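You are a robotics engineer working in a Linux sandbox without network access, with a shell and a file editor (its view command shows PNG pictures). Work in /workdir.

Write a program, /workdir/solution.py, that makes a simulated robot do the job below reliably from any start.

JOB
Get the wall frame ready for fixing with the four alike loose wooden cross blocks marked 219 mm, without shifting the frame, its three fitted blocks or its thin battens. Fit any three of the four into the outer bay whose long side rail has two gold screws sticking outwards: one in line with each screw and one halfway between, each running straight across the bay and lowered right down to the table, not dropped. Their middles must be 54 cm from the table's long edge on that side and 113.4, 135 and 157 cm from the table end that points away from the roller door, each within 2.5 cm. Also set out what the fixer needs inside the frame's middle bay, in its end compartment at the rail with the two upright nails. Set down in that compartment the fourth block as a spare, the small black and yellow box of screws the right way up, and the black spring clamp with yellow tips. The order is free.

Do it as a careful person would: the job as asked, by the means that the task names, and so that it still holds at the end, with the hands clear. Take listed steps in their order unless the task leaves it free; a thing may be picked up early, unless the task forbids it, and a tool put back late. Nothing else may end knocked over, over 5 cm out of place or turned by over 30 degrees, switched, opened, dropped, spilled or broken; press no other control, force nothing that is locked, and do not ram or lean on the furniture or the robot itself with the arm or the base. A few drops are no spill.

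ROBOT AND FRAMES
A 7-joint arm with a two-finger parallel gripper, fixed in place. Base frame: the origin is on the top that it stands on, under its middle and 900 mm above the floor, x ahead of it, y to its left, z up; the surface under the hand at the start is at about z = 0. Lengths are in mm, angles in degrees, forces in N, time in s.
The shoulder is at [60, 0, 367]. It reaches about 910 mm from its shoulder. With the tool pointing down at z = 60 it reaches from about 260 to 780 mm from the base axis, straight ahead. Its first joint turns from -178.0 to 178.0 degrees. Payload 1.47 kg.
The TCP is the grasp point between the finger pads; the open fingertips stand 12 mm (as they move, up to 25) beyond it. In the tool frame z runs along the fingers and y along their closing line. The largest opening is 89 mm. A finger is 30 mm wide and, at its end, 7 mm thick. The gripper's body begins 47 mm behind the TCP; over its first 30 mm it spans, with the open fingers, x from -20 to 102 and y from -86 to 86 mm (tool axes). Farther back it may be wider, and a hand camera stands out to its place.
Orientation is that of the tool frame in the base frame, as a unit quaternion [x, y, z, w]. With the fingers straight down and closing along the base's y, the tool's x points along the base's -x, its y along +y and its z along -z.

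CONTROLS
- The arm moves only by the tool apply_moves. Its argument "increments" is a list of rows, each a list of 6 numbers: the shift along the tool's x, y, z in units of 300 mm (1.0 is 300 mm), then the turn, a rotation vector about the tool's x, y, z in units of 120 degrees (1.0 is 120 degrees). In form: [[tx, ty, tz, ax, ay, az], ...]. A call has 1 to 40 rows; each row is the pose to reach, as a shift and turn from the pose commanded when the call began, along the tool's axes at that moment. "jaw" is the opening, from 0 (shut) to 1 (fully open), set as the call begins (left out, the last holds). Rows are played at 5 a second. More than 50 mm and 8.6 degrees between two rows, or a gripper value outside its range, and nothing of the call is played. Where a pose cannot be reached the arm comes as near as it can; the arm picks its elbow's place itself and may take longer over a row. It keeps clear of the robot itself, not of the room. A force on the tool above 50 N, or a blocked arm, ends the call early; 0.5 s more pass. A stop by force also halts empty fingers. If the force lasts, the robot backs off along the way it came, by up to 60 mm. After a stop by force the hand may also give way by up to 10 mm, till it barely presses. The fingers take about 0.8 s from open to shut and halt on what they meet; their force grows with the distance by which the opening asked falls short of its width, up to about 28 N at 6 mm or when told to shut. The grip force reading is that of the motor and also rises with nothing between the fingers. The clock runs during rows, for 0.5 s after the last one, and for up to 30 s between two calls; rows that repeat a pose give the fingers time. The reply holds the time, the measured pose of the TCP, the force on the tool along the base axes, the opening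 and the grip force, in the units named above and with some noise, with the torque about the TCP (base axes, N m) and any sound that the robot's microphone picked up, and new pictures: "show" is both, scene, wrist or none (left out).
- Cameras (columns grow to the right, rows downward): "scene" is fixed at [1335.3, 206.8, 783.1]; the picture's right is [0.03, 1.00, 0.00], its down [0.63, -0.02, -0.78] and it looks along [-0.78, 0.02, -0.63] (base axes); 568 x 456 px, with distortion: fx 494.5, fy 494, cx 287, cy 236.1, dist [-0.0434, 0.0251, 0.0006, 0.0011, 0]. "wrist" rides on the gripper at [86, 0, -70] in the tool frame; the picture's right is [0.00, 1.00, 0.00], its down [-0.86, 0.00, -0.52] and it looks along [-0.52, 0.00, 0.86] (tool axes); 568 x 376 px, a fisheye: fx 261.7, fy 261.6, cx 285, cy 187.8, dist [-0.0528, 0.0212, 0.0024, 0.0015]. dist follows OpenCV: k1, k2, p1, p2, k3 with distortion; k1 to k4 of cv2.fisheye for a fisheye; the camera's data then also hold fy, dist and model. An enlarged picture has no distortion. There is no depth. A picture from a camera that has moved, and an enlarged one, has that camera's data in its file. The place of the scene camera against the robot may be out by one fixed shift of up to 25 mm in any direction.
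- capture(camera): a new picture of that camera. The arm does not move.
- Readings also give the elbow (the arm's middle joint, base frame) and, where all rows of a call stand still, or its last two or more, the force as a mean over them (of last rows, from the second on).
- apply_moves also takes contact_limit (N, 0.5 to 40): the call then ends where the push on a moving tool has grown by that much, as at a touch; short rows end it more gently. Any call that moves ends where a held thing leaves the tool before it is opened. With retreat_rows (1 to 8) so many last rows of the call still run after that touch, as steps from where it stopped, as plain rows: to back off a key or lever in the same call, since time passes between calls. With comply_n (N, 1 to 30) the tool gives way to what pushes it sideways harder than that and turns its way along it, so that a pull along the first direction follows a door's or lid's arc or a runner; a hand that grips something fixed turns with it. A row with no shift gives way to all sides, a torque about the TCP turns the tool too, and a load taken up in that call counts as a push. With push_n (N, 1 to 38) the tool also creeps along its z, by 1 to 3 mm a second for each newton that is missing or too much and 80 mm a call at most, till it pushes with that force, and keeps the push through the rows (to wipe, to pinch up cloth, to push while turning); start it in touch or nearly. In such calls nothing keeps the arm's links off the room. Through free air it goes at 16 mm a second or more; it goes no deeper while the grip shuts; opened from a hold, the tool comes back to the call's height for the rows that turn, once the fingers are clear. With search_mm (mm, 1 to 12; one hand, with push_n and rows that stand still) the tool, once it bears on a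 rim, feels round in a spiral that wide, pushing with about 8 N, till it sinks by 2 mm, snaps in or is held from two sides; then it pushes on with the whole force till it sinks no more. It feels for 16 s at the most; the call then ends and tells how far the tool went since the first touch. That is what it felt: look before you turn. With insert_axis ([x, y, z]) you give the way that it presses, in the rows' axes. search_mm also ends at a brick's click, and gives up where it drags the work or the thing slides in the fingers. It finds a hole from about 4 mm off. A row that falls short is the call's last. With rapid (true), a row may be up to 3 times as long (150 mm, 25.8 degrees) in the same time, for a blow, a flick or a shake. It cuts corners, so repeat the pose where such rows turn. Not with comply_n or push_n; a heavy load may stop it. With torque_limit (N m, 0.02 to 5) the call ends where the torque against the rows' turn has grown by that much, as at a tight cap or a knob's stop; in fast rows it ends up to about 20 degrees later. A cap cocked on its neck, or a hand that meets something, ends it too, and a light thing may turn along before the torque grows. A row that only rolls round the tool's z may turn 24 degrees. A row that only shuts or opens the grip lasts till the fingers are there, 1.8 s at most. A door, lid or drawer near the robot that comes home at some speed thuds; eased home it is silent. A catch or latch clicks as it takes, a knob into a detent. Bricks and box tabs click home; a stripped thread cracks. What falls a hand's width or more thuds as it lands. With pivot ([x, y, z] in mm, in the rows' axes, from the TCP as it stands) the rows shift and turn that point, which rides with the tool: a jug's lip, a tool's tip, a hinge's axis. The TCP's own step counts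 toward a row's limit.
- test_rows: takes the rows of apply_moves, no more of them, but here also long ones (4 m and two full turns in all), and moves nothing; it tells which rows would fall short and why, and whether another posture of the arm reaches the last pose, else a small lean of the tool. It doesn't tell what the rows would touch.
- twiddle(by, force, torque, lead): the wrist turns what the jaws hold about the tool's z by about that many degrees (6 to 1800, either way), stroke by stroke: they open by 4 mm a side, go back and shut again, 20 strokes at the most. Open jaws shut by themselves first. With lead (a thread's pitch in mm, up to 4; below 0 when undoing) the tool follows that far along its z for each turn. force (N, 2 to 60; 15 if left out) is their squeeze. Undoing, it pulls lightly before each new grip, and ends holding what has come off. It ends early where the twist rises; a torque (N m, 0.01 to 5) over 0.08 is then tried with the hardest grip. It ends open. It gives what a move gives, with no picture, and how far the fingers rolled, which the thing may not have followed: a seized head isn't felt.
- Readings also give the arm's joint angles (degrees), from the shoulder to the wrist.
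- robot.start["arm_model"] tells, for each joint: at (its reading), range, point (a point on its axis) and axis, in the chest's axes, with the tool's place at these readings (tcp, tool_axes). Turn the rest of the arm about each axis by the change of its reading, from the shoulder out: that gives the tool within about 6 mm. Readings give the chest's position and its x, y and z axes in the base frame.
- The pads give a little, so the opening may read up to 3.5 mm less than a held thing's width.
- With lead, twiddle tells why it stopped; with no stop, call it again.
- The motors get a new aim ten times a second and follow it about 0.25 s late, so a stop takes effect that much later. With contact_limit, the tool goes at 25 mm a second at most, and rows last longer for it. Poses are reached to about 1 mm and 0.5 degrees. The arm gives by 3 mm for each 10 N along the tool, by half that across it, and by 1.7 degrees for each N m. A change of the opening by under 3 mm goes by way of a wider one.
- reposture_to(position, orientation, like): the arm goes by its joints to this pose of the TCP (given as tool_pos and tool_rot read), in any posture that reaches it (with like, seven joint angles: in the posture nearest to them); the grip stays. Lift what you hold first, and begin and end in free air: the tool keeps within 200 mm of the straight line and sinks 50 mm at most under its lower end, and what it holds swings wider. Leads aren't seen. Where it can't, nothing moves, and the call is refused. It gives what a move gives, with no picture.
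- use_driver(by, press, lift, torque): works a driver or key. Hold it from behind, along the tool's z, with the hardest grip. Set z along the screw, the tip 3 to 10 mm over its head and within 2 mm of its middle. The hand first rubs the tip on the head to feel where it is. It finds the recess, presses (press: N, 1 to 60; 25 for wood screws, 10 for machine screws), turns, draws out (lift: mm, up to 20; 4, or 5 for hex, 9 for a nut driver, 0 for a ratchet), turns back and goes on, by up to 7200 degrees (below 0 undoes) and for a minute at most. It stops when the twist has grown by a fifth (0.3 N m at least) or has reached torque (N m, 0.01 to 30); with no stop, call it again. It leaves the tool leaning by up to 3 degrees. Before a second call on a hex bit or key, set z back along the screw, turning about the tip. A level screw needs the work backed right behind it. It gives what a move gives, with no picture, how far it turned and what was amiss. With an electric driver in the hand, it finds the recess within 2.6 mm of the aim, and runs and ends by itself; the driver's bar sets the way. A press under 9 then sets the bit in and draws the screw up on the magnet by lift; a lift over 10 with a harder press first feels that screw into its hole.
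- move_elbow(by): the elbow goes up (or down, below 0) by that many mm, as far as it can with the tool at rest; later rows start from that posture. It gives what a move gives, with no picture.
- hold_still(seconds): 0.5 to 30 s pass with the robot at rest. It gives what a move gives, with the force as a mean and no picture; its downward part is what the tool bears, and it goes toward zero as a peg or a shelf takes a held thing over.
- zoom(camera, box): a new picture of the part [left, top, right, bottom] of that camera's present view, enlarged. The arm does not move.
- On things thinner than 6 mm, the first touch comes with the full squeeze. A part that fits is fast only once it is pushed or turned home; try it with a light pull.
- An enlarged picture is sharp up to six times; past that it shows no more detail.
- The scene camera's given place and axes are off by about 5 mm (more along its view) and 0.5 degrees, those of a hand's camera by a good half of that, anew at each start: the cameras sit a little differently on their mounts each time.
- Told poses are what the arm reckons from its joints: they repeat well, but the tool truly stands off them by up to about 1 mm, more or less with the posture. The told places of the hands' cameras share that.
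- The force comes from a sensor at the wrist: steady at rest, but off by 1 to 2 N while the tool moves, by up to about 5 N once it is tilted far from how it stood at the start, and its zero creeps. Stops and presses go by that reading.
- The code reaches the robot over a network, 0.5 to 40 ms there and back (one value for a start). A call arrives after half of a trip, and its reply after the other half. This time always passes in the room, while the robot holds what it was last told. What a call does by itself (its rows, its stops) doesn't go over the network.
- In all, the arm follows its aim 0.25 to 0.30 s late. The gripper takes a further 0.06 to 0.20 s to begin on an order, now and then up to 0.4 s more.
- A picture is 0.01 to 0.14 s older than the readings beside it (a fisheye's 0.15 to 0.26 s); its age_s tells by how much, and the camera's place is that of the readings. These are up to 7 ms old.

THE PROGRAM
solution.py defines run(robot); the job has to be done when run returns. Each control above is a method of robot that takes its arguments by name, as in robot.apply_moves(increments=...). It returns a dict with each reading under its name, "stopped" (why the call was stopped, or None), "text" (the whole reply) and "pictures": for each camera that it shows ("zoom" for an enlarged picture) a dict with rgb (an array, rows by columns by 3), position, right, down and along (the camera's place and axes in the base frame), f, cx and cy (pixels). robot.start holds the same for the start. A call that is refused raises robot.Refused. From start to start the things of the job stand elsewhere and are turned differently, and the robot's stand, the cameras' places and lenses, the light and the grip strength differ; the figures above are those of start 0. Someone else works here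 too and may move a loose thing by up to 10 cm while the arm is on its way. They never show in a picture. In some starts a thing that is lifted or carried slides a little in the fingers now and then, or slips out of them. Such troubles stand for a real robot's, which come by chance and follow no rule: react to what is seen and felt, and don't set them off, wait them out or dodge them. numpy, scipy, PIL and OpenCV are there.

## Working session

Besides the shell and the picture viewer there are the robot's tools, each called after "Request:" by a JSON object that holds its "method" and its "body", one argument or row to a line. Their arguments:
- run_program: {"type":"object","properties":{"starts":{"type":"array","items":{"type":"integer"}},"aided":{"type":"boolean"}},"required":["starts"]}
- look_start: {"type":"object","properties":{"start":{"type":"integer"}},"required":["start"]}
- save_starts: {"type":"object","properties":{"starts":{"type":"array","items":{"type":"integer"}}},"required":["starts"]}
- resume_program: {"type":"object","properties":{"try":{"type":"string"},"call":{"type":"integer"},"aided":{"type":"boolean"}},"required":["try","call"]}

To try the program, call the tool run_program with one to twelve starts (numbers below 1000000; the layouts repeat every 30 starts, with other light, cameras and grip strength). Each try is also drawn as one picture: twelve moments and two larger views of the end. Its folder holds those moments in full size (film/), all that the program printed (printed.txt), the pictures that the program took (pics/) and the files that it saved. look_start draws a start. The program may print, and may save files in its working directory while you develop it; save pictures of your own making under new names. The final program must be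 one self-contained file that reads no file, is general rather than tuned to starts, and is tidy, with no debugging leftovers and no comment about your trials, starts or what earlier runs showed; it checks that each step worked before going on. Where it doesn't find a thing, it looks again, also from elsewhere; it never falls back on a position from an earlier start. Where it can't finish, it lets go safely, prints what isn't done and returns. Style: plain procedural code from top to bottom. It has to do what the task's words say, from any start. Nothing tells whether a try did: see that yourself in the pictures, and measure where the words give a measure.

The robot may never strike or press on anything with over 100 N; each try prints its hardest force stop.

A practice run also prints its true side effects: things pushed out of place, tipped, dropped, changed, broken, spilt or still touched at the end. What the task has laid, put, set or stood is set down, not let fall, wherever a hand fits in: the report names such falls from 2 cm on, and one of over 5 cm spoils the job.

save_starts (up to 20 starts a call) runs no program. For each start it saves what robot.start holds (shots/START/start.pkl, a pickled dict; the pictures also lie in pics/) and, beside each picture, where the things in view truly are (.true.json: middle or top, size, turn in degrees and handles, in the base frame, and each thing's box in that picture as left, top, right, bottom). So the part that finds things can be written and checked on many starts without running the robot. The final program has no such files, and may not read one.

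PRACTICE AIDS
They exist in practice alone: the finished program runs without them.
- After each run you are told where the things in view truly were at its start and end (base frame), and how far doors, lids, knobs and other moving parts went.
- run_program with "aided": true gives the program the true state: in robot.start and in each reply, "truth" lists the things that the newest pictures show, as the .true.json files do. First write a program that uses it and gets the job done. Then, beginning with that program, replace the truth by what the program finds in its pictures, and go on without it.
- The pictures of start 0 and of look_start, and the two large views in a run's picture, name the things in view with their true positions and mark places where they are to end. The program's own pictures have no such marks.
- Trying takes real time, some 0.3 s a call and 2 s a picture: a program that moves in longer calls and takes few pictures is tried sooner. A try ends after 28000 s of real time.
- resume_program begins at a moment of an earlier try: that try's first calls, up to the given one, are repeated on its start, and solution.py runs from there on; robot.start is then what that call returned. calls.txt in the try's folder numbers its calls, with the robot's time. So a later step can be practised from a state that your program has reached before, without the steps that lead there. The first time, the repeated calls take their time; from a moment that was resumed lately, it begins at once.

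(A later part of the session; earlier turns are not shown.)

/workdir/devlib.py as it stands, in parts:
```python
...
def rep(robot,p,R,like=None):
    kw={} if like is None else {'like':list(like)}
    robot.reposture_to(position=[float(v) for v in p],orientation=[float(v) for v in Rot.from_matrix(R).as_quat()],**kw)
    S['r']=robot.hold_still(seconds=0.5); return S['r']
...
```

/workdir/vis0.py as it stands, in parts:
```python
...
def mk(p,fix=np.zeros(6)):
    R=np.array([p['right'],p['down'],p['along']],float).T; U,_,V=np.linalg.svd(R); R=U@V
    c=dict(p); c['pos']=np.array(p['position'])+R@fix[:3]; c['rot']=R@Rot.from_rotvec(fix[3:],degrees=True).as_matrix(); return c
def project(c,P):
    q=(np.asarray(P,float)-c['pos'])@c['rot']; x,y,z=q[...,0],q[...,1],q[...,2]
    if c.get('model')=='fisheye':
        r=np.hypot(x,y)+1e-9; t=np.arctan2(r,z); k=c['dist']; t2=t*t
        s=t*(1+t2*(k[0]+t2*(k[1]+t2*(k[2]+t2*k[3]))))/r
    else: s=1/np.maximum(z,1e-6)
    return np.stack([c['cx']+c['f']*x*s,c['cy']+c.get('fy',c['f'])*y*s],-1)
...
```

View /workdir/v/a.png

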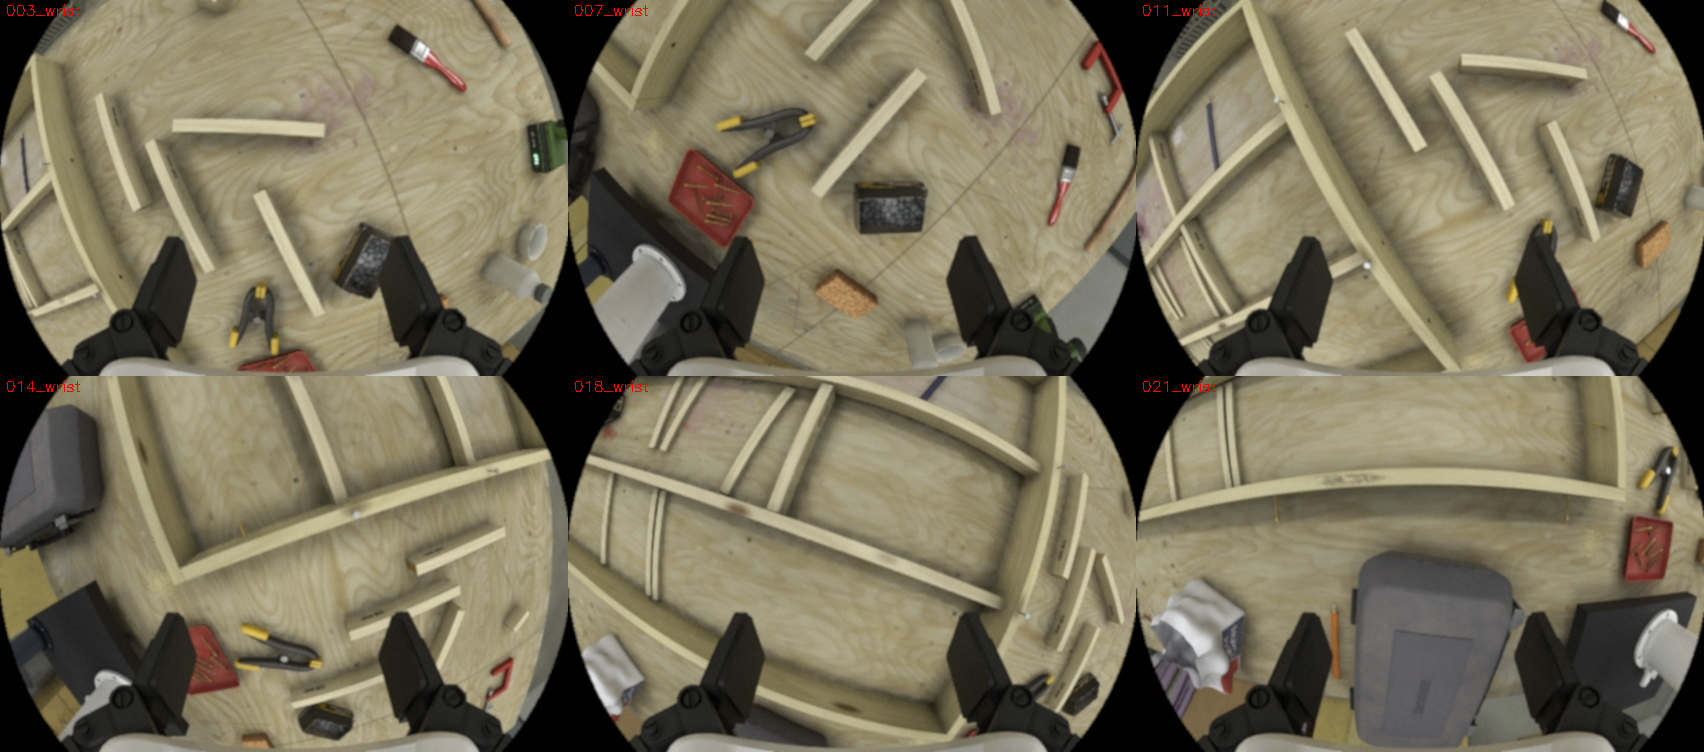

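View /workdir/v/b.png

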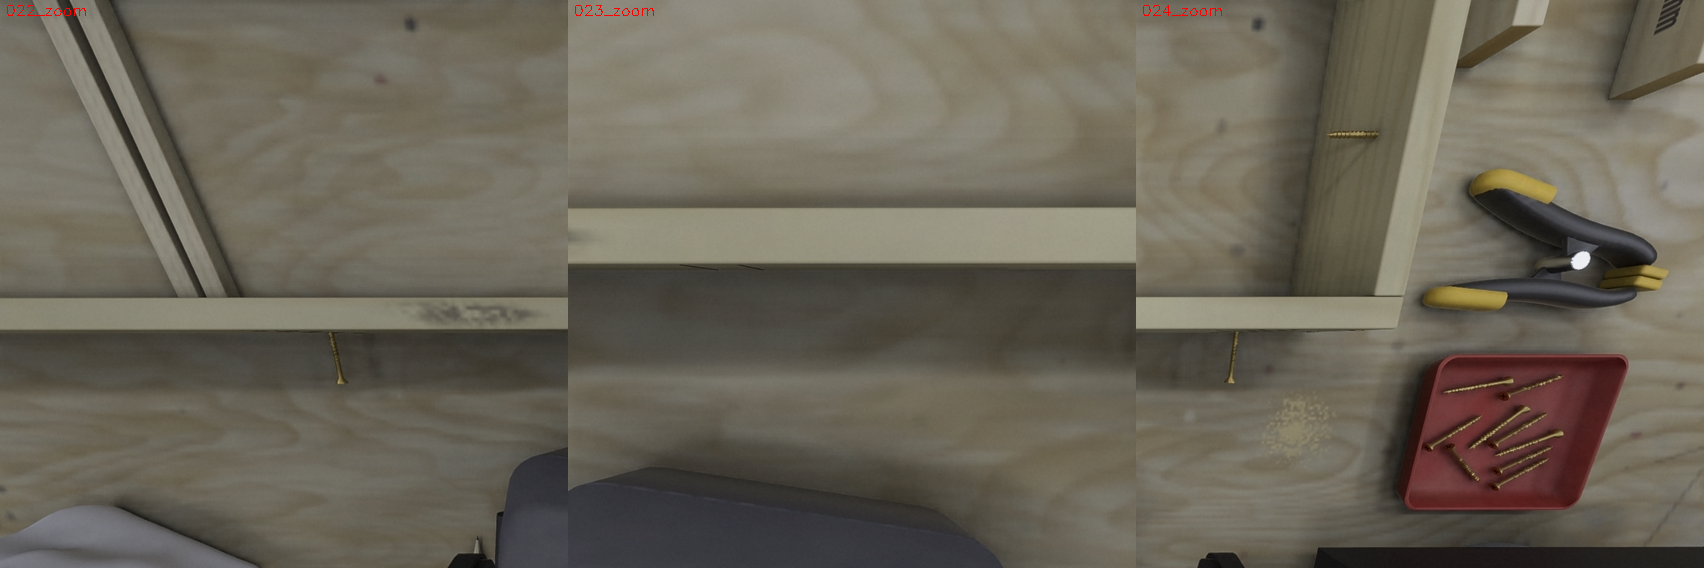

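```bash
cd /workdir; cat > dat.py <<'E'
import pickle, json, numpy as np
SUR=(1,4,6,7,10,13,19,21,23,24,25,27)
def truth(s):
    seen={}
    for c in ('scene','wrist'):
        for t in json.load(open(f'/workdir/shots/{s%30}/pics/000_{c}.true.json'))['things']:
            seen[(t['name'],tuple(t.get('centre',t.get('top'))))]=t
    L=list(seen.values()); g=lambda n:[t for t in L if t['name'].startswith(n)]
    return dict(blocks=g('219'),box=g('box of')[0],clamp=g('spring')[0],y0=g('near pencil')[0]['top'][1])
def survey(s):
    log=pickle.load(open(f'/workdir/runs/007_start{s}/log.pkl','rb'))
    return log,pickle.load(open(f'/workdir/runs/007_start{s}/fix.pkl','rb'))
E
cat > an5.py <<'E'
from vis0 import *; from dat import *
def local(c,t,z,res=0.4):
    a=np.arange(-110,110,res); b=np.arange(-80,80,res); A,B=np.meshgrid(a,b); y=np.radians(t['yaw'])
    P=np.stack([t['centre'][0]+A*np.cos(y)-B*np.sin(y),t['centre'][1]+A*np.sin(y)+B*np.cos(y),A*0+z],-1)
    uv=project(c,P).astype(np.float32); return cv2.remap(c['rgb'],uv[...,0],uv[...,1],cv2.INTER_CUBIC)[...,::-1].astype(float)
def grid(im):
    im=im.astype(np.uint8).copy()
    for g in range(-100,101,20): cv2.line(im,(int((g+110)/.4),0),(int((g+110)/.4),600),(255,100,0) if g else (0,0,255),1); cv2.putText(im,str(g),(int((g+110)/.4),12),0,.35,(0,0,255))
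    for g in range(-60,81,20): cv2.line(im,(0,int((g+80)/.4)),(600,int((g+80)/.4)),(255,100,0) if g else (0,0,255),1); cv2.putText(im,str(g),(0,int((g+80)/.4)),0,.35,(0,0,255))
    return im
A=[];B=[];C=[]
for s in SUR:
    log,fix=survey(s); T=truth(s); c=mk(log[1][3]['wrist'],fix)
    A.append(local(c,T['clamp'],14)); B.append(local(c,T['box'],52))
    if s==25: Z=local(mk(log[-1][3]['zoom'],fix),T['clamp'],14)
cv2.imwrite('v/a.png',np.hstack([grid(np.median(A,0)),grid(np.median(B,0)),grid(Z)]))
E
python3 an5.py
```

```text
(no output)
```

View /workdir/v/a.png

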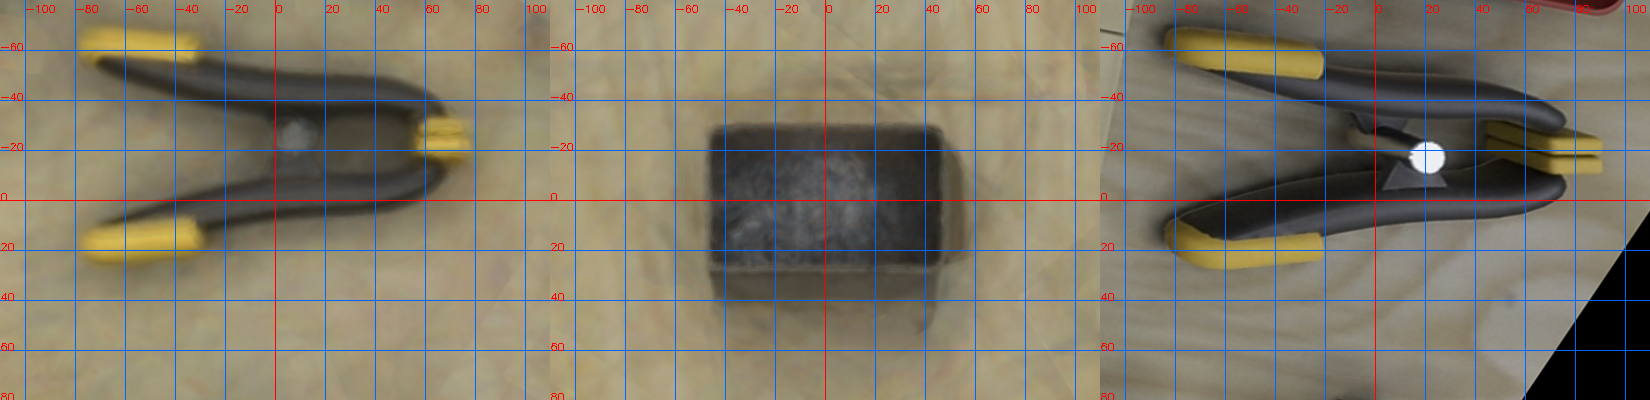

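```bash
cd /workdir; cat > an6.py <<'E'
from vis0 import *; from dat import *
out=[]
for s in (1,24):
    log,fix=survey(s); T=truth(s); t=T['box']; row=[]
    for k in range(5):
        c=mk(log[k][3]['wrist'],fix); R=Rot.from_euler('z',t['yaw'],degrees=True).as_matrix()
        u=project(c,np.array(t['centre'])); o=np.round(u-42).astype(int)
        im=cv2.warpAffine(c['rgb'][...,::-1],np.array([[4,0,-4.*o[0]],[0,4,-4.*o[1]]]),(336,336),flags=cv2.INTER_CUBIC)
        for x in (-56,56):
            for y in (-36,36):
                for z in (-26,26):
                    p=(project(c,t['centre']+R@[x,y,z])-o)*4; cv2.circle(im,tuple(int(v) for v in p),3,(0,0,255) if z>0 else (255,0,0),-1)
        row.append(im)
    out.append(np.hstack(row))
cv2.imwrite('v/a.png',np.vstack(out))
E
python3 an6.py
```

```text
(no output)
```

View /workdir/v/a.png

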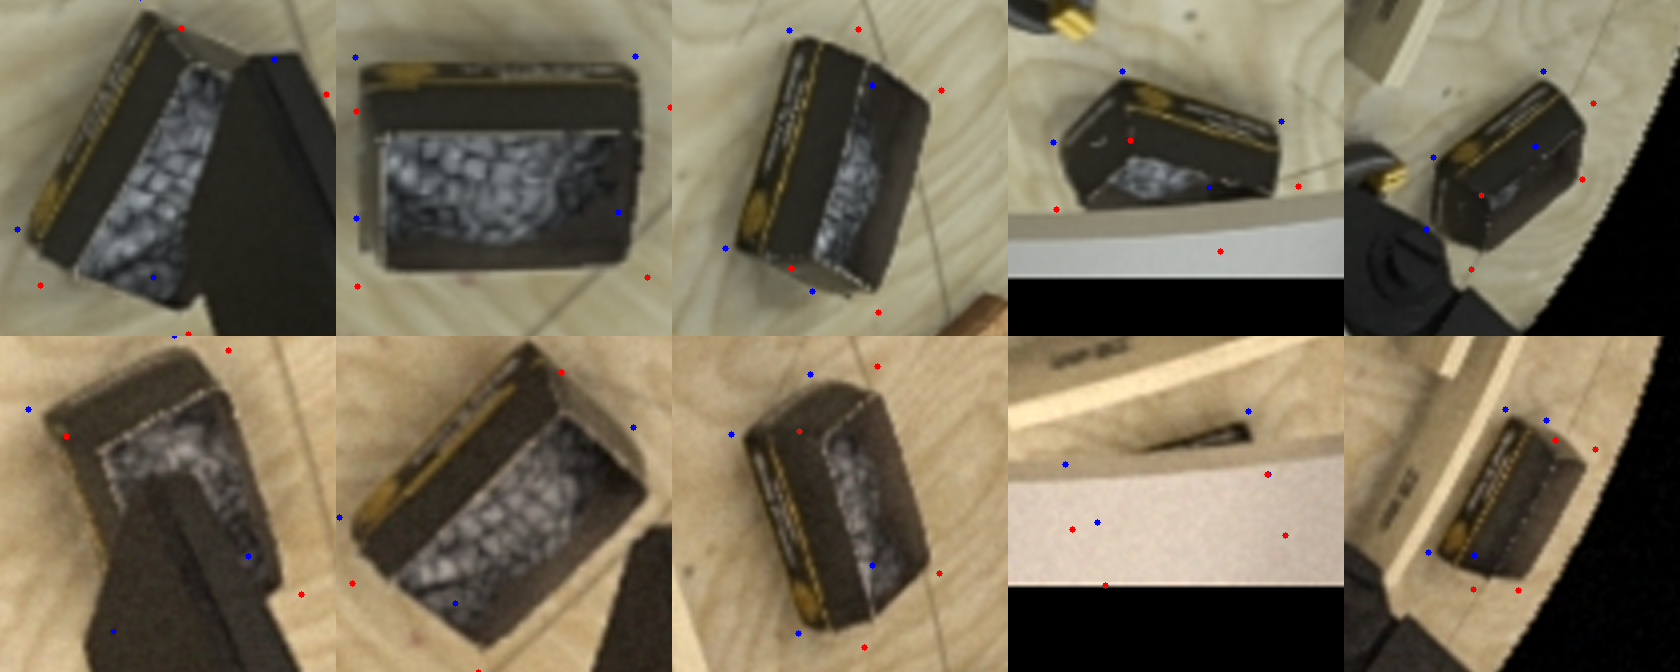

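```bash
mkdir -p /workdir/src; cd /workdir; cat > src/a_head.py <<'E'
"""Fit three cross blocks into a wall frame and set out a spare block, screws and a clamp.

Everything is found with the hand camera. Lengths are in mm, angles in degrees and forces in N.
A pose is a 4 x 4 matrix; a solid is a box (x0, x1, y0, y1, z0, z1) in its owner's axes.
"""
import itertools

import cv2
import numpy as np
from scipy.optimize import least_squares
from scipy.spatial.transform import Rotation

# The frame's axes start in the inner corner of the screwed side rail and the nailed end rail:
# x runs across the bays and y along them.
BAY = 221.0
RAIL_TOP = 89.0
STUD_TOP = 54.0
RAILS = [(-19, 0, -19, 1100, 0, RAIL_TOP), (0, 703, -19, 0, 0, RAIL_TOP),
         (703, 722, -19, 1100, 0, RAIL_TOP)]
STUDS = [(221, 240, 0, 1100, 16, STUD_TOP), (459, 478, 0, 1100, 16, STUD_TOP)]
FITTINGS = [(241, 458, 363, 382, 0, 44), (479, 702, 376, 395, 0, 44),    # fitted blocks
            (0, 221, 560, 700, 0, 12),                                   # battens
            (226, 235, -14, -5, 0, 112), (464, 473, -14, -5, 0, 112),    # upright nails
            (91, 98, 0, 31, 60, 68)]                                     # stray screw point
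COMPARTMENT = (240, 459, 0, 363)
SCREW_HEIGHT = 26.0
SLOTS_FROM_TABLE_END = np.array([1134.0, 1350.0, 1570.0])

SIZES = {"block": (219.0, 19.0, 44.0), "box": (112.0, 72.0, 52.0), "clamp": (154.0, 94.0, 24.0)}
BOX_FOOT, BOX_RIM = (108.0, 68.0), (96.0, 59.0)
CLAMP_LEVERS = [((-35, 27), (5, 19)), ((5, 19), (45, 18)), ((45, 18), (62, 11))]
CLAMP_TIPS = [((-72, 41), (-36, 36)), ((61, 3), (73, 3))]

# The part of the table that is searched, and the camera places (x, y, z, yaw, pitch) that cover it.
TABLE = (200, 1000, -520, 860)
SURVEY = [(600, -200, 400, -25, 25), (500, -100, 380, 40, 10), (620, 50, 400, -30, 25),
          (480, 220, 400, 70, 15), (560, 430, 400, 20, 25)]
SECOND_SURVEY = [(450, -280, 380, -60, 15), (700, -120, 380, 15, 31), (640, 150, 380, 10, 31),
                 (440, 20, 360, -40, 0), (430, 560, 380, 60, 20), (650, 330, 380, 50, 28)]

CAMERA_IN_TOOL = np.array([86.0, 0.0, -70.0])
FULL_OPENING = 88.8


# ---------------------------------------------------------------- geometry

def pose_of(place=(0, 0, 0), yaw=0.0, pitch=0.0, roll=0.0):
    """A pose turned by yaw about z, then by roll about its x, then with its x raised by pitch."""
    pose = np.eye(4)
    pose[:3, :3] = Rotation.from_euler("ZXY", [yaw, roll, -pitch], degrees=True).as_matrix()
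    pose[:3, 3] = place
    return pose


def hand_pose(place, yaw=0.0, pitch=0.0, roll=0.0):
    """The tool pointing down, its camera toward yaw and its fingers leaning that way by pitch."""
    return pose_of(place, yaw, pitch, roll) @ np.diag([1.0, -1.0, -1.0, 1.0])


def inverse(pose):
    return np.linalg.inv(pose)


def carry_points(pose, points):
    return np.asarray(points, float) @ pose[:3, :3].T + pose[:3, 3]


def shifted(pose, by):
    moved = pose.copy()
    moved[:3, 3] += by
    return moved


def yaw_of(pose):
    return np.degrees(np.arctan2(pose[1, 0], pose[0, 0]))


def wrapped(angle, period=360.0):
    return (angle + period / 2) % period - period / 2


def unit(vectors):
    return vectors / np.linalg.norm(vectors, axis=-1, keepdims=True)


def centred(size):
    return tuple(side * length / 2 for length in size for side in (-1, 1))


def corners(solid):
    return np.array(list(itertools.product(solid[0:2], solid[2:4], solid[4:6])), float)


def surface_points(solid, spacing):
    axes = [np.linspace(low, high, int(np.ceil((high - low) / spacing)) + 1)
            for low, high in zip(solid[0::2], solid[1::2])]
    points = np.stack(np.meshgrid(*axes, indexing="ij"), -1).reshape(-1, 3)
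    return points[((points == solid[0::2]) | (points == solid[1::2])).any(1)]


def fingertip_depth(opening):
    """How far the fingertips stand beyond the TCP: the fingers swing on links of 55 mm."""
    return np.sqrt(55.0 ** 2 - (opening / 2 - 8.95) ** 2) - 29.85


def hand_solids(opening):
    """The fingers, their links, the body and the camera as solids in the tool's axes."""
    pad, tip = opening / 2, fingertip_depth(opening)
    swing = np.arcsin((pad - 8.95) / 55) + np.radians(26.2)
    knuckle = np.array([35 + 56.5 * np.sin(swing), -90.75 + 55.7 * np.cos(swing)])
    outline = np.linspace([pad + 18, tip - 46], knuckle, 6)
    finger = [(-16, 16, pad, pad + 7, tip - 38, tip), (-9, 9, pad, pad + 14, tip - 42, tip - 9),
              (-14, 14, pad + 3, pad + 18, -47, tip - 39)]
    finger += [(-8, 8, pad + 5, outer[0], knuckle[1] - 14, (inner[1] + outer[1]) / 2)
               for inner, outer in zip(outline, outline[1:])]
    mirrored = [(x0, x1, -y1, -y0, z0, z1) for x0, x1, y0, y1, z0, z1 in finger]
    body = [(-23, 29, -52, 52, -80, -47), (-38, 38, -52, 52, -150, -80), (-57, -30, -18, 18, -120, -81),
            (-45, 45, -50, 50, -260, -150), (72, 104, -14, 14, -94, -60)]
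    return finger + mirrored + body


E
cat > src/b_cam.py <<'E'
# ---------------------------------------------------------------- pictures

def camera_pose(picture, mount_error):
    """The picture's told camera pose, corrected by a shift and a turn in the camera's axes."""
    told, fix = np.eye(4), np.eye(4)
    axes = np.array([picture["right"], picture["down"], picture["along"]], float).T
    told[:3, :3], told[:3, 3] = Rotation.from_matrix(axes).as_matrix(), picture["position"]
    fix[:3, :3], fix[:3, 3] = Rotation.from_rotvec(mount_error[3:], degrees=True).as_matrix(), mount_error[:3]
    return told @ fix


def fisheye_radius(view, angle):
    k, square = view["dist"], angle * angle
    return angle * (1 + square * (k[0] + square * (k[1] + square * (k[2] + square * k[3]))))


def project(view, points):
    """Pixels of points given in the base frame."""
    x, y, z = np.moveaxis(carry_points(inverse(view["pose"]), points), -1, 0)
    if view.get("model") == "fisheye":
        radius = np.hypot(x, y) + 1e-9
        scale = fisheye_radius(view, np.minimum(np.arctan2(radius, z), 1.5)) / radius
    else:
        scale = 1 / np.maximum(z, 1e-3)
    return np.stack([view["cx"] + view["f"] * x * scale,
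                     view["cy"] + view.get("fy", view["f"]) * y * scale], -1).astype(np.float32)


def sample(image, pixels):
    return cv2.remap(image, pixels[..., 0], pixels[..., 1], cv2.INTER_LINEAR)


def make_view(picture, tool, opening, mount_error):
    """A picture with its true pose, the pixels that the hand leaves free, and its colour layers."""
    view = dict(picture, pose=camera_pose(picture, mount_error), tool=tool)
    rgb = picture["rgb"].astype(np.float32) + 4
    free = np.ones(rgb.shape[:2], np.uint8)
    if view.get("model") == "fisheye":
        rows, columns = np.indices(free.shape)
        free[np.hypot(columns - view["cx"], rows - view["cy"]) > 0.48 * free.shape[1]] = 0
    for solid in hand_solids(opening)[:-4]:
        pixels = project(view, carry_points(tool, surface_points(solid, 15)))
        cv2.fillConvexPoly(free, cv2.convexHull(np.clip(pixels, -4000, 4000).astype(np.int32)), 0)
    free = cv2.erode(free, np.ones((9, 9), np.uint8), borderValue=0)
    brightness = rgb.mean(2)
    lit = (free > 0) & (brightness >= np.median(brightness[free > 0]))
    red, green, blue = np.moveaxis(rgb / np.median(rgb[lit], axis=0), -1, 0)
    view["free"] = free.astype(np.float32)
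    view["light"] = np.log((red + green + blue) / 3)
    view["dark"] = np.clip((0.62 - np.maximum(red, green)) / 0.22, 0, 1)
    view["gold"] = np.log(green / blue)
    view["yellow"] = np.clip((view["gold"] - 0.2) / 0.25, 0, 1) * np.clip((green - 0.4) / 0.25, 0, 1)
    view["painted"] = np.maximum(view["dark"], view["yellow"])
    return view


def grid_points(area, step, height):
    x, y = np.meshgrid(np.arange(area[0], area[1], step), np.arange(area[2], area[3], step), indexing="ij")
    return np.stack([x, y, np.full(x.shape, float(height))], -1)


def hidden_by(obstacles, eye, points):
    """Which points lie inside or behind one of the (pose, solid) obstacles, seen from the eye."""
    hidden = np.zeros(points.shape[:-1], bool)
    for pose, solid in obstacles:
        start = carry_points(inverse(pose), eye)
        ray = (points - eye) @ pose[:3, :3] + 1e-9
        low, high = (solid[0::2] - start) / ray, (solid[1::2] - start) / ray
        enter, leave = np.minimum(low, high).max(-1), np.maximum(low, high).min(-1)
        hidden |= (enter < leave) & (enter < 0.995) & (leave > 0)
    return hidden


def plan_view(views, layer, area, step, height, obstacles=()):
    """One layer of the views, laid out on the level plane at this height and averaged over them."""
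    points = grid_points(area, step, height)
    total, count = np.zeros(points.shape[:2], np.float32), np.zeros(points.shape[:2], np.float32)
    for view in views:
        pixels, eye = project(view, points), view["pose"][:3, 3]
        hidden = hidden_by(obstacles, eye, points[::2, ::2]).repeat(2, 0).repeat(2, 1)
        seen = (sample(view["free"], pixels) > 0.99) & ~hidden[:len(points), :points.shape[1]]
        steepness = (eye[2] - height) / np.linalg.norm(points - eye, axis=-1)
        weight = (seen * steepness ** 3).astype(np.float32)
        values = sample(view[layer], pixels)
        if layer == "light":
            seen = seen.astype(np.float32)
            around = [cv2.GaussianBlur(image, (0, 0), 30 / step) for image in (values * seen, seen)]
            values = np.clip(values - around[0] / (around[1] + 1e-4), -0.25, 0.25)
        total += weight * values
        count += weight
    return total / (count + 0.01)


def match_patches(first, second, usable, reach):
    """Cells where a patch of the first plan is found again in the second, and where it lies there."""
    half, pairs = 14, []
    for a, b in np.argwhere(usable[::22, ::22]) * 22:
        window = second[a - half - reach:a + half + reach + 1, b - half - reach:b + half + reach + 1]
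        score = cv2.matchTemplate(window, first[a - half:a + half + 1, b - half:b + half + 1], cv2.TM_CCOEFF_NORMED)
        u, v = np.unravel_index(score.argmax(), score.shape)
        if score[u, v] < 0.75 or min(u, v) == 0 or max(u, v) == 2 * reach:
            continue
        peak = score[u - 1:u + 2, v - 1:v + 2]
        cross = (peak[2, 2] + peak[0, 0] - peak[0, 2] - peak[2, 0]) / 4
        curve = -np.array([[peak[2, 1] + peak[0, 1] - 2 * peak[1, 1], cross],
                           [cross, peak[1, 2] + peak[1, 0] - 2 * peak[1, 1]]])
        if np.linalg.eigvalsh(curve)[0] > 0.02:
            fine = np.linalg.solve(curve, [(peak[2, 1] - peak[0, 1]) / 2, (peak[1, 2] - peak[1, 0]) / 2])
            pairs.append([[a, b], [a + u - reach + fine[0], b + v - reach + fine[1]]])
    return np.array(pairs, float).reshape(-1, 2, 2)


def find_mount_error(views):
    """How the camera sits on its mount: the error that makes the table's grain agree in all views."""
    step, error = 1.5, np.zeros(6)
    points = grid_points(TABLE, step, 0)
    for reach, tolerance in ((9, 1.5), (3, 0.6)):
        poses = [camera_pose(view, error) for view in views]
        grain, usable, matches = [], [], []
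        for view, pose in zip(views, poses):
            pixels = project(dict(view, pose=pose), points)
            light = sample(view["light"], pixels)
            grain.append(cv2.GaussianBlur(light, (0, 0), 0.8) - cv2.GaussianBlur(light, (0, 0), 4))
            usable.append(cv2.erode(sample(view["free"], pixels), np.ones((49, 49)), borderValue=0) > 0.99)
        for i, j in itertools.combinations(range(len(views)), 2):
            places = match_patches(grain[i], grain[j], usable[i] & usable[j], reach) * step + points[0, 0, :2]
            places = np.dstack([places, np.zeros((len(places), 2))])
            matches.append([(k, carry_points(inverse(poses[k]), places[:, n])) for n, k in enumerate((i, j))])
        if sum(len(match[0][1]) for match in matches) < 60:
            return None

        def mismatch(trial):
            trial_poses = [camera_pose(view, trial) for view in views]

            def on_table(k, rays):
                eye, rays = trial_poses[k][:3, 3], rays @ trial_poses[k][:3, :3].T
                return eye[:2] - rays[:, :2] * eye[2] / rays[:, 2:]
            return np.concatenate([(on_table(*one) - on_table(*other)).ravel() for one, other in matches])

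        error = least_squares(mismatch, error, loss="cauchy", f_scale=tolerance, x_scale=[1, 1, 1, .1, .1, .1]).x
    return error


E
cat > src/c_find.py <<'E'
# ---------------------------------------------------------------- finding things

def stroke_kernel(strokes, yaw, step):
    """A filter that sums weighted means over strokes (start, end, width, weight), turned by yaw."""
    size = int(max(np.hypot(*point) + stroke[2] for stroke in strokes for point in stroke[:2]) / step) + 1
    kernel = np.zeros((2 * size + 1, 2 * size + 1), np.float32)
    turn = pose_of(yaw=yaw)[:2, :2]
    for start, end, width, weight in strokes:
        start, end = turn @ start, turn @ end
        side = unit(end - start)[::-1] * [-width / 2, width / 2]
        outline = np.array([start + side, end + side, end - side, start - side]) / step + size
        patch = np.zeros(kernel.shape, np.uint8)
        cv2.fillConvexPoly(patch, np.round(outline[:, ::-1] * 16).astype(np.int32), 1, shift=4)
        kernel += patch * np.float32(weight / patch.sum())
    return kernel


def search(layers, area, step, yaws, count, spacing=12):
    """The best places (score, x, y, yaw) for a pattern of strokes on plan views, best first."""
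    best = np.full(layers[0][0].shape, -np.inf)
    best_yaw = np.zeros(best.shape)
    for yaw in yaws:
        score = sum(cv2.filter2D(plan, -1, stroke_kernel(strokes, yaw, step), borderType=cv2.BORDER_CONSTANT)
                    for plan, strokes in layers)
        best_yaw[score > best] = yaw
        best = np.maximum(best, score)
    window = np.ones((2 * int(spacing / step) + 1,) * 2)
    peaks = sorted(np.argwhere(best == cv2.dilate(best, window)), key=lambda cell: -best[tuple(cell)])
    return [(best[a, b], area[0] + a * step, area[2] + b * step, best_yaw[a, b]) for a, b in peaks[:count]]


def outlined(length, width, rim):
    """Strokes for a rectangle that stands out from a rim around it."""
    x, y = length / 2, width / 2 + 2 + rim / 2
    return [((-x + 2, 0), (x - 2, 0), width - 5, 1), ((-x, y), (x, y), rim, -0.4), ((-x, -y), (x, -y), rim, -0.4),
            ((x + 3, 0), (x + 3 + rim, 0), width, -0.1), ((-x - 3, 0), (-x - 3 - rim, 0), width, -0.1)]


def edge_samples(lines, spacing):
    """Points, directions, outward directions and line numbers along lines (start, end, outward)."""
    rows = []
    for number, (start, end, outward) in enumerate(lines):
        start, end = np.array(start, float), np.array(end, float)
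        count = max(3, int(np.linalg.norm(end - start) / spacing))
        rows += [np.r_[start + (end - start) * share, unit(end - start), outward, number]
                 for share in (np.arange(count) + 1) / (count + 1)]
    rows = np.array(rows).reshape(-1, 10)
    return rows[:, 0:3], rows[:, 3:6], rows[:, 6:9], rows[:, 9].astype(int)


def top_edges(solid):
    """The two long and the two short edges of a solid's top."""
    x0, x1, y0, y1, _, z = solid
    return [((x0, y0, z), (x1, y0, z), (0, -1, 0)), ((x0, y1, z), (x1, y1, z), (0, 1, 0)),
            ((x0, y0, z), (x0, y1, z), (-1, 0, 0)), ((x1, y0, z), (x1, y1, z), (1, 0, 0))]


def find_edges(view, layer, pose, samples, reach, obstacles):
    """Across each edge sample, the innermost clear step down of the layer within reach."""
    points, along, outward, numbers = samples
    eye, placed = view["pose"][:3, 3], carry_points(pose, points)
    along, outward = along @ pose[:3, :3].T, outward @ pose[:3, :3].T
    across = unit(np.cross(along, placed - eye))
    across *= np.sign((across * outward).sum(1, keepdims=True))
    pixel = np.linalg.norm(placed - eye, axis=1) / view["f"]
    offsets = np.linspace(-1, 1, 61) * (reach + 2.5 * pixel[:, None])
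    profile, seen = 0, ~hidden_by(obstacles, eye, placed + 2 * across)
    for slide in (-2, 0, 2):
        pixels = project(view, (placed + slide * along)[:, None] + offsets[..., None] * across[:, None])
        profile = profile + sample(view[layer], pixels) / 3
        seen &= sample(view["free"], pixels).min(1) > 0.99
    found, strength = np.zeros(len(points)), np.zeros(len(points))
    for k in np.flatnonzero(seen):
        here = offsets[k]
        drop = np.interp(here - 1.2 * pixel[k], here, profile[k]) - np.interp(here + 1.2 * pixel[k], here, profile[k])
        drop[abs(here) > reach + pixel[k]] = np.nan
        peaks = 1 + np.flatnonzero((drop[1:-1] >= drop[:-2]) & (drop[1:-1] > drop[2:]) & (drop[1:-1] > 0.04))
        if len(peaks):
            first = peaks[drop[peaks] > 0.5 * drop[peaks].max()][0]
            found[k], strength[k] = here[first], drop[first]
    return dict(points=points[seen], numbers=numbers[seen], across=across[seen], pixel=pixel[seen],
                targets=(placed + found[:, None] * across)[seen], clear=strength[seen] > 0)


def fit_edges(views, layer, pose_at, start, samples_for, reaches, obstacles=(), stiffness=1e-3):
    """Fit the pose pose_at(values) to a thing's edges. Gives the values and, for each edge that
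    shows, the share of it that lies where the fit puts it."""
    values = np.array(start, float)
    for reach in reaches:
        pose = pose_at(values)
        parts = [find_edges(view, layer, pose, samples_for(view, pose), reach, obstacles) for view in views]
        edges = {key: np.concatenate([part[key] for part in parts]) for key in parts[0]}

        def misses(trial):
            gaps = ((carry_points(pose_at(trial), edges["points"]) - edges["targets"]) * edges["across"]).sum(1)
            return gaps / (edges["pixel"] + 0.2)

        def residuals(trial):
            return np.r_[misses(trial)[edges["clear"]], stiffness * (trial - start)]

        values = least_squares(residuals, values, loss="cauchy", f_scale=max(0.5, reach / 4), max_nfev=20).x
    good = edges["clear"] & (abs(misses(values)) < 1.3)
    return values, {number: good[edges["numbers"] == number].mean() for number in set(edges["numbers"])}


def frame_obstacles(frame):
    return [(frame, solid) for solid in RAILS + STUDS + FITTINGS]


def find_frame(views):
    """The frame's pose from the light tops of its rails and studs, or None."""
    step, middle = 4.0, np.array([230.0, 200.0])

    def strips(*ends):
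        strokes = []
        for start, end in ends:
            side = unit(np.subtract(end, start))[::-1] * [-16, 16]
            strokes += [(start - middle + side * k, end - middle + side * k, 14 - 6 * abs(k), 1 - 1.5 * abs(k))
                        for k in (-1, 0, 1)]
        return strokes

    rails = strips(((-9.5, -19), (-9.5, 450)), ((0, -9.5), (500, -9.5)))
    studs = strips(((230.5, 20), (230.5, 450)), ((468.5, 20), (468.5, 350)))
    layers = [(plan_view(views, "light", TABLE, step, RAIL_TOP), rails),
              (plan_view(views, "light", TABLE, step, STUD_TOP), studs)]
    _, x, y, yaw = search(layers, TABLE, step, np.arange(-30, 30.1, 1.5), 1)[0]
    corner = carry_points(pose_of((x, y, 0), yaw), [*-middle, 0])
    lines = top_edges((20, 500, -19, 0, 0, RAIL_TOP))[:2]
    for x0, x1, _, _, _, top in RAILS[:1] + STUDS:
        lines += top_edges((x0, x1, 30, 560, 0, top))[2:]
    samples = edge_samples(lines, 20)
    values, shares = fit_edges(views, "light", lambda v: pose_of((v[0], v[1], 0), v[2]), [*corner[:2], yaw],
                               lambda *_: samples, (7, 3, 1.5))
    if len(shares) < 6 or np.mean(list(shares.values())) < 0.6:
        return None
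    return pose_of((values[0], values[1], 0), values[2])


def find_screws(views, frame):
    """Where the two gold screws stick out of the side rail, along the frame's y, or None."""
    along = np.arange(0, 620, 0.5)
    points = np.stack(np.broadcast_arrays(np.arange(-58, -27, 1.0)[:, None], along, SCREW_HEIGHT), -1)
    signal = np.zeros(len(along))
    for view in views:
        pixels = project(view, carry_points(frame, points))
        gold = np.median(sample(view["gold"], pixels), axis=0)
        seen = sample(view["free"], pixels).min(0) > 0.99
        ridge = np.convolve(gold, np.ones(5) / 5, "same")
        ridge -= np.maximum(np.roll(ridge, 14), np.roll(ridge, -14))
        signal = np.maximum(signal, ridge * (seen & np.roll(seen, 18) & np.roll(seen, -18)))
    span = SLOTS_FROM_TABLE_END[2] - SLOTS_FROM_TABLE_END[0]
    apart = abs(along - along[:, None] - span) < 25
    pairs = np.minimum(signal, signal[:, None]) * apart + 0.1 * (signal + signal[:, None]) * apart
    near, far = np.unravel_index(pairs.argmax(), pairs.shape)
    return (along[near], along[far]) if min(signal[near], signal[far]) > 0.05 else None


def make_thing(kind, pose, quality=1.0):
    return {"kind": kind, "pose": pose, "quality": quality}


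def thing_obstacles(thing):
    if thing["kind"] == "clamp":
        return [(thing["pose"], (-77, -15, -47, 47, -12, 12)), (thing["pose"], (-15, 77, -30, 30, -12, 12))]
    return [(thing["pose"], centred(SIZES[thing["kind"]]))]


def fit_block(views, x, y, yaw, upright, obstacles):
    """A block standing on its edge or lying flat near this place, fitted to its light top."""
    length, width, height = SIZES["block"] if upright else np.array(SIZES["block"])[[0, 2, 1]]
    samples = edge_samples(top_edges(centred((length, width, height))), 12)

    def pose_at(v):
        return pose_of((v[0], v[1], height / 2), v[2])

    values, shares = fit_edges(views, "light", pose_at, [x, y, yaw], lambda *_: samples, (7, 3, 1.5), obstacles)
    sides, ends = [shares.get(k, 0) for k in (0, 1)], [shares[k] for k in (2, 3) if k in shares]
    quality = min(np.mean(sides), 0.25 + min(sides), 0.25 + np.mean(ends or [0]))
    return make_thing("block", pose_at(values) @ pose_of(roll=0 if upright else 90), quality)


def find_blocks(views, area, obstacles, upright=True):
    length, width, height = SIZES["block"] if upright else np.array(SIZES["block"])[[0, 2, 1]]
    plan = plan_view(views, "light", area, 2.5, height, obstacles)
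    found = search([(plan, outlined(length, width, 7))], area, 2.5, np.arange(0, 180, 2.5), 14)
    blocks = [fit_block(views, x, y, yaw, upright, obstacles) for score, x, y, yaw in found if score > 0.07]
    return [block for block in blocks if block["quality"] > 0.55]


def box_outline(view, pose):
    """Edge samples along the tapering box's outline as this view shows it."""
    top = SIZES["box"][2] / 2
    points = np.vstack([corners(centred(BOX_FOOT) + (-top, 12 - top)), corners(centred(BOX_RIM) + (top, top))])
    seen = carry_points(inverse(view["pose"]) @ pose, points)
    ahead = unit(seen.mean(0))
    right = unit(np.cross([0, 1, 0], ahead))
    flat = np.stack([seen @ right, seen @ np.cross(ahead, right)], -1) / (seen @ ahead)[:, None]
    hull = points[cv2.convexHull(flat.astype(np.float32), returnPoints=False).ravel()]
    return edge_samples([(a, b, unit(a + b)) for a, b in zip(hull, np.roll(hull, 1, 0))
                         if np.linalg.norm(a - b) > 30], 8)


def find_box(views, area, obstacles):
    height = SIZES["box"][2]
    plan = plan_view(views, "painted", area, 3, height / 2, obstacles)
    strokes = [((-47, 0), (47, 0), 55, 1)] + outlined(125, 85, 14)[1:]
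    boxes = []
    for score, x, y, yaw in search([(plan, strokes)], area, 3, np.arange(0, 180, 6), 3, 40):
        if score > 0.4:
            def pose_at(v):
                return pose_of((v[0], v[1], height / 2), v[2])
            values, shares = fit_edges(views, "painted", pose_at, [x, y, yaw], box_outline, (12, 6, 3), obstacles)
            boxes.append(make_thing("box", pose_at(values), score * np.mean(list(shares.values()) or [0]) ** 0.5))
    return [box for box in boxes if box["quality"] > 0.4]


def find_clamp(views, area, obstacles):
    def both_sides(lines, width, weight):
        return [((a[0], side * a[1]), (b[0], side * b[1]), width, weight / len(lines) / 2)
                for a, b in lines for side in (-1, 1)]

    around = both_sides([((-30, 43), (10, 37)), ((10, 37), (55, 35)), ((-70, 7), (-30, 4))], 7, -0.5)
    patterns = {"dark": both_sides(CLAMP_LEVERS, 11, 0.5) + around,
                "yellow": both_sides(CLAMP_TIPS, 8, 0.5) + both_sides(CLAMP_LEVERS[:2], 11, -0.25) + around}
    yaws = np.arange(0, 360, 6)
    for step in (3.0, 1.0):
        layers = [(plan_view(views, layer, area, step, 15, obstacles), strokes) for layer, strokes in patterns.items()]
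        score, x, y, yaw = search(layers, area, step, yaws, 1)[0]
        area, yaws = (x - 100, x + 100, y - 100, y + 100), yaw + np.arange(-6, 6.1, 1.0)
    return [make_thing("clamp", pose_of((x, y, SIZES["clamp"][2] / 2), yaw), score)] if score > 0.45 else []


E
cat > t_find.py <<'E'
import time,sys
exec(''.join(open(f'src/{n}.py').read() for n in ('a_head','b_cam','c_find')))
from dat import *
np.set_printoptions(precision=1,suppress=True,linewidth=200)
def tool(l):
    T=np.eye(4); T[:3,:3]=Rotation.from_quat(l[2]).as_matrix(); T[:3,3]=l[1]; return T
def errs(found,tr,per):
    o=[]
    for f in found:
        t=min(tr,key=lambda t:np.linalg.norm(f['pose'][:2,3]-t['centre'][:2]))
        d=(inverse(pose_of(t['centre'],t['yaw']))@f['pose'])
        o.append('(%.1f %.1f %.1f q%.2f)'%(d[0,3],d[1,3],wrapped(yaw_of(d),per),f['quality']))
    return ' '.join(o)
if __name__=='__main__':
  for s in (SUR if len(sys.argv)<2 else map(int,sys.argv[1:])):
    log,_=survey(s); T=truth(s); t=[time.time()]
    V=[make_view(l[3]['wrist'],tool(l),88.8,np.zeros(6)) for l in log[:5]]
    e=find_mount_error(V); t.append(time.time())
    V=[make_view(l[3]['wrist'],tool(l),88.8,e) for l in log[:5]]
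    F=find_frame(V); t.append(time.time())
    Z=[make_view(l[3]['zoom'],tool(l),88.8,e) for l in log[6:]]
    print(s,'frame',F[:2,3]-[315.5,T['y0']-50.5],round(yaw_of(F),2),'screws',np.array(find_screws(Z,F)))
    ob=frame_obstacles(F)
    print('  B',errs(find_blocks(V,TABLE,ob),T['blocks'],180)); t.append(time.time())
    print('  flat',errs(find_blocks(V,TABLE,ob,False),T['blocks'],180),'box',errs(find_box(V,TABLE,ob),[T['box']],180),'clamp',errs(find_clamp(V,TABLE,ob),[T['clamp']],360)); t.append(time.time())
  print(np.diff(t))
E
python3 t_find.py
```

```text
1 frame [-0.6  0. ] -0.02 screws [ 51. 490.]
  B (-0.6 1.0 -0.0 q1.00) (-0.3 0.7 -0.1 q1.00) (1.1 -0.4 -0.1 q1.00) (-0.7 0.9 0.0 q1.00) (-58.4 452.0 -0.1 q1.00) (-47.8 0.7 -0.2 q0.75) (-77.2 525.8 -10.3 q0.60) (-273.2 657.0 10.2 q0.74) (-77.0 708.2 -7.1 q0.79) (-22.2 -59.8 -36.2 q0.58) (-41.1 703.6 -7.1 q0.90) (-11.6 700.0 -7.0 q1.00) (-308.5 650.7 10.3 q0.69)
  flat (-78.4 746.9 -6.6 q0.58) box  clamp (0.2 -24.2 -1.0 q0.80)
4 frame [-0.3 -0.4] -0.15 screws [ 50. 489.]
  B (-0.5 1.1 -0.4 q1.00) (-0.8 -0.5 0.0 q1.00) (-79.7 506.3 -0.4 q1.00) (-0.3 -0.2 -0.0 q1.00) (-0.5 0.2 -0.2 q0.99) (-293.9 709.6 9.6 q0.97) (-98.9 761.8 -7.3 q0.82) (-70.7 758.3 -7.4 q0.87) (-319.6 703.9 11.8 q0.75) (-33.0 753.6 -7.1 q1.00) (-98.0 806.1 4.1 q0.78) (-68.0 808.2 4.3 q0.83)
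  flat (-306.9 745.1 10.0 q0.69) (-68.7 796.3 -6.5 q0.56) (-28.4 791.8 -6.6 q0.58) box (0.8 0.7 0.5 q0.48) clamp (0.3 -22.5 -1.0 q0.80)
6 frame [0.  0.5] 0.1 screws [ 51.5 491.5]
  B (-0.3 1.3 -0.4 q1.00) (0.5 1.2 0.1 q1.00) (0.7 1.0 0.1 q1.00) (0.0 1.6 0.0 q1.00) (-65.5 502.0 -10.2 q0.63) (-42.1 497.8 -10.2 q0.65) (-65.5 684.8 -6.7 q0.78) (-37.2 681.4 -6.7 q0.90) (-78.1 0.8 0.1 q0.67) (-35.0 732.1 4.2 q0.86) (0.0 677.1 -6.6 q1.00)
  flat (-295.1 -4.2 -65.1 q0.55) (-26.5 717.2 -6.4 q0.58) (-66.5 716.3 -1.7 q0.56) (4.2 713.6 -6.4 q0.58) (-283.1 -84.6 -88.1 q0.58) (-235.7 -411.4 -53.1 q0.56) box (-0.8 0.2 -0.1 q0.49) clamp (0.9 -23.8 0.0 q0.71)
7 frame [-0.5 -0.8] -0.06 screws [ 51.  489.5]
  B (-0.0 -0.1 -0.0 q1.00) (-0.6 0.0 -0.3 q1.00) (-0.6 0.2 -0.0 q1.00) (-0.7 -0.2 0.0 q1.00) (-94.6 471.7 -0.2 q1.00) (-113.4 545.8 -10.4 q0.60) (-308.9 676.3 9.2 q0.76) (-112.4 727.9 -7.1 q0.78) (-76.9 723.5 -7.1 q0.89) (-332.7 670.5 11.9 q0.75) (-112.0 772.3 4.4 q0.81) (-82.6 774.7 4.1 q0.86) (-279.8 683.0 10.7 q0.58)
  flat  box (-2.0 0.0 0.9 q0.52) clamp (2.6 -22.9 -1.0 q0.81)
10 frame [ 0.4 -0.4] -0.01 screws [ 50.5 490. ]
  B (0.4 0.2 -0.1 q1.00) (-0.2 -0.7 -0.2 q1.00) (0.4 -0.1 -0.0 q1.00) (0.3 0.5 0.0 q1.00) (-23.6 458.0 -0.2 q1.00) (-237.3 657.2 9.3 q0.85) (-261.9 650.8 12.1 q0.75) (-41.4 709.4 -6.6 q0.85) (-12.1 706.5 -7.2 q0.90) (-197.6 664.8 9.6 q0.58) (111.3 464.4 5.3 q0.58)
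  flat (-251.3 695.8 10.3 q0.81) box (0.4 -0.1 -4.1 q0.52) clamp (1.0 -23.7 -0.0 q0.80)
13 frame [0.4 0.6] -0.06 screws [ 51.  490.5]
  B (0.2 0.2 -0.1 q1.00) (0.5 0.7 -0.0 q1.00) (-0.0 -0.1 -0.3 q1.00) (0.0 0.3 -0.0 q1.00) (36.5 572.9 -10.3 q0.62) (-160.8 705.3 10.5 q0.82) (36.1 756.3 -7.1 q0.81) (-185.1 700.4 10.8 q0.89) (72.6 751.6 -6.9 q0.93) (101.6 748.2 -7.0 q1.00) (-160.6 727.2 10.9 q0.72)
  flat (31.9 543.8 -9.7 q0.65) (-176.1 329.5 64.4 q0.57) box (-0.2 -0.3 0.2 q0.49) clamp (2.0 -20.0 -1.0 q0.82)
19 frame [-0.8 -1.7] -0.09 screws [ 50.  488.5]
  B (1.3 0.7 -0.2 q1.00) (-0.9 -1.0 0.1 q1.00) (-64.0 479.6 -0.2 q0.99) (-0.7 -1.2 0.0 q1.00) (-1.2 -1.3 0.0 q1.00) (-82.2 553.3 -10.4 q0.57) (-277.4 683.3 9.2 q0.79) (-81.5 734.7 -7.1 q0.82) (-45.7 730.3 -7.0 q0.92) (-58.2 548.9 -10.3 q0.58) (-35.5 729.0 -7.0 q1.00) (-301.9 677.7 12.1 q0.75) (-16.3 726.6 -7.1 q1.00)
  flat (-290.6 718.4 9.9 q0.64) (-217.6 280.7 87.5 q0.55) box (1.9 -2.0 -2.1 q0.58) clamp (3.6 -22.5 -1.0 q0.83)
21 frame [ 0.9 -0.7] -0.08 screws [ 51.5 491.5]
  B (0.3 -1.2 -0.2 q1.00) (0.5 -1.1 -0.2 q1.00) (0.4 -1.3 0.3 q1.00) (0.9 -0.9 -0.1 q1.00) (-61.1 481.0 -0.2 q1.00) (-40.1 -1.0 -0.2 q0.62) (-80.0 554.6 -10.3 q0.65) (-276.4 686.0 9.3 q0.82) (-49.5 734.2 -7.1 q0.89) (-79.9 737.7 -7.0 q0.78) (-301.0 681.8 9.3 q0.75) (-14.1 729.8 -7.1 q1.00) (-235.9 691.8 8.4 q0.66)
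  flat (-290.4 721.8 9.9 q0.58) (237.9 324.3 -85.1 q0.56) box (-1.3 -0.2 1.2 q0.51) clamp (1.3 -20.2 0.0 q0.79)
23 frame [1.5 0.4] -0.05 screws [ 51.5 492.5]
  B (-1.4 -0.1 -0.1 q1.00) (1.3 -0.1 -0.2 q1.00) (1.4 -0.4 -0.1 q1.00) (2.0 0.3 0.0 q1.00) (-36.6 486.7 -0.2 q1.00) (-56.1 560.3 -10.3 q0.59) (-252.4 691.9 11.4 q0.97) (-284.7 685.5 11.1 q0.86) (-55.9 743.8 -7.1 q0.78) (-18.7 739.3 -7.1 q0.89) (10.0 735.8 -6.7 q1.00) (-252.5 714.5 10.8 q0.66) (-210.1 698.3 9.8 q0.81) (-276.6 709.7 11.6 q0.58)
  flat (-266.2 726.5 10.8 q0.81) (-282.2 723.5 11.0 q0.75) (-250.9 153.3 -65.2 q0.62) box (0.3 -1.6 -3.5 q0.53) clamp (1.1 -23.5 -1.0 q0.81)
24 frame [ 0.2 -1.2] -0.11 screws [ 50.5 489.5]
  B (0.8 -0.9 -0.1 q1.00) (-72.5 482.5 -0.2 q1.00) (-0.2 -1.3 -0.1 q1.00) (-0.3 -1.0 -0.2 q1.00) (-0.1 -1.2 -0.0 q1.00) (-45.5 -0.8 -0.1 q0.75) (-91.7 560.6 -10.4 q0.59) (-288.1 691.7 9.4 q0.83) (-91.2 743.2 -7.0 q0.79) (59.4 -1.2 -0.2 q0.78) (-55.2 738.9 -7.1 q0.90) (-68.1 556.2 -10.4 q0.56) (-45.9 737.7 -7.2 q0.92)
  flat (-301.3 722.5 8.8 q0.68) (-91.6 773.5 -1.6 q0.61) (-18.3 770.3 -6.4 q0.58) (-155.5 144.8 -87.7 q0.58) box (-2.3 -0.8 -0.4 q0.51) clamp (2.1 -22.3 -1.0 q0.79)
25 frame [-0.  -1.1] -0.06 screws [ 50.5 489. ]
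  B (-0.1 -0.6 -0.0 q1.00) (0.1 0.4 0.3 q1.00) (-0.0 -0.6 0.0 q1.00) (0.1 -0.4 -0.0 q1.00) (78.8 465.5 -0.2 q1.00) (60.5 534.8 -10.4 q0.60) (-134.9 664.5 9.4 q0.85) (84.6 530.4 -10.3 q0.57) (-159.1 659.2 12.0 q0.75) (-69.5 -0.4 0.1 q0.58) (61.0 716.8 -7.2 q0.79) (88.3 713.5 -7.1 q0.90) (126.6 708.7 -7.1 q1.00) (-135.1 685.9 9.4 q0.71)
  flat (-148.0 701.6 8.8 q0.75) (-221.3 250.8 -89.1 q0.57) (-275.5 -10.6 87.8 q0.56) (456.9 186.1 84.5 q0.57) box (-0.5 -1.1 1.9 q0.55) clamp (1.4 -23.1 -1.0 q0.83)
27 frame [-2.3 -1.2] 0.02 screws [ 51.5 489.5]
  B (-2.4 0.9 0.1 q1.00) (-2.4 0.3 0.1 q1.00) (-2.2 0.7 -0.2 q1.00) (-2.1 0.6 0.1 q1.00) (29.4 439.5 -0.2 q1.00) (10.7 509.3 -10.4 q0.59) (-42.4 0.8 -0.2 q0.71) (-184.1 638.5 9.8 q0.97) (-208.3 633.8 11.9 q0.94) (47.2 686.6 -7.1 q0.86) (11.7 691.3 -7.4 q0.81) (77.3 682.9 -7.1 q1.00) (-133.3 648.9 9.8 q0.75)
  flat (-196.8 676.9 10.4 q0.92) (-217.7 673.4 10.3 q0.58) (271.5 -215.3 -83.9 q0.56) box (-3.3 1.1 0.2 q0.48) clamp (3.8 -21.7 1.0 q0.78)
[1.5 0.8 1.8 3.5]
```

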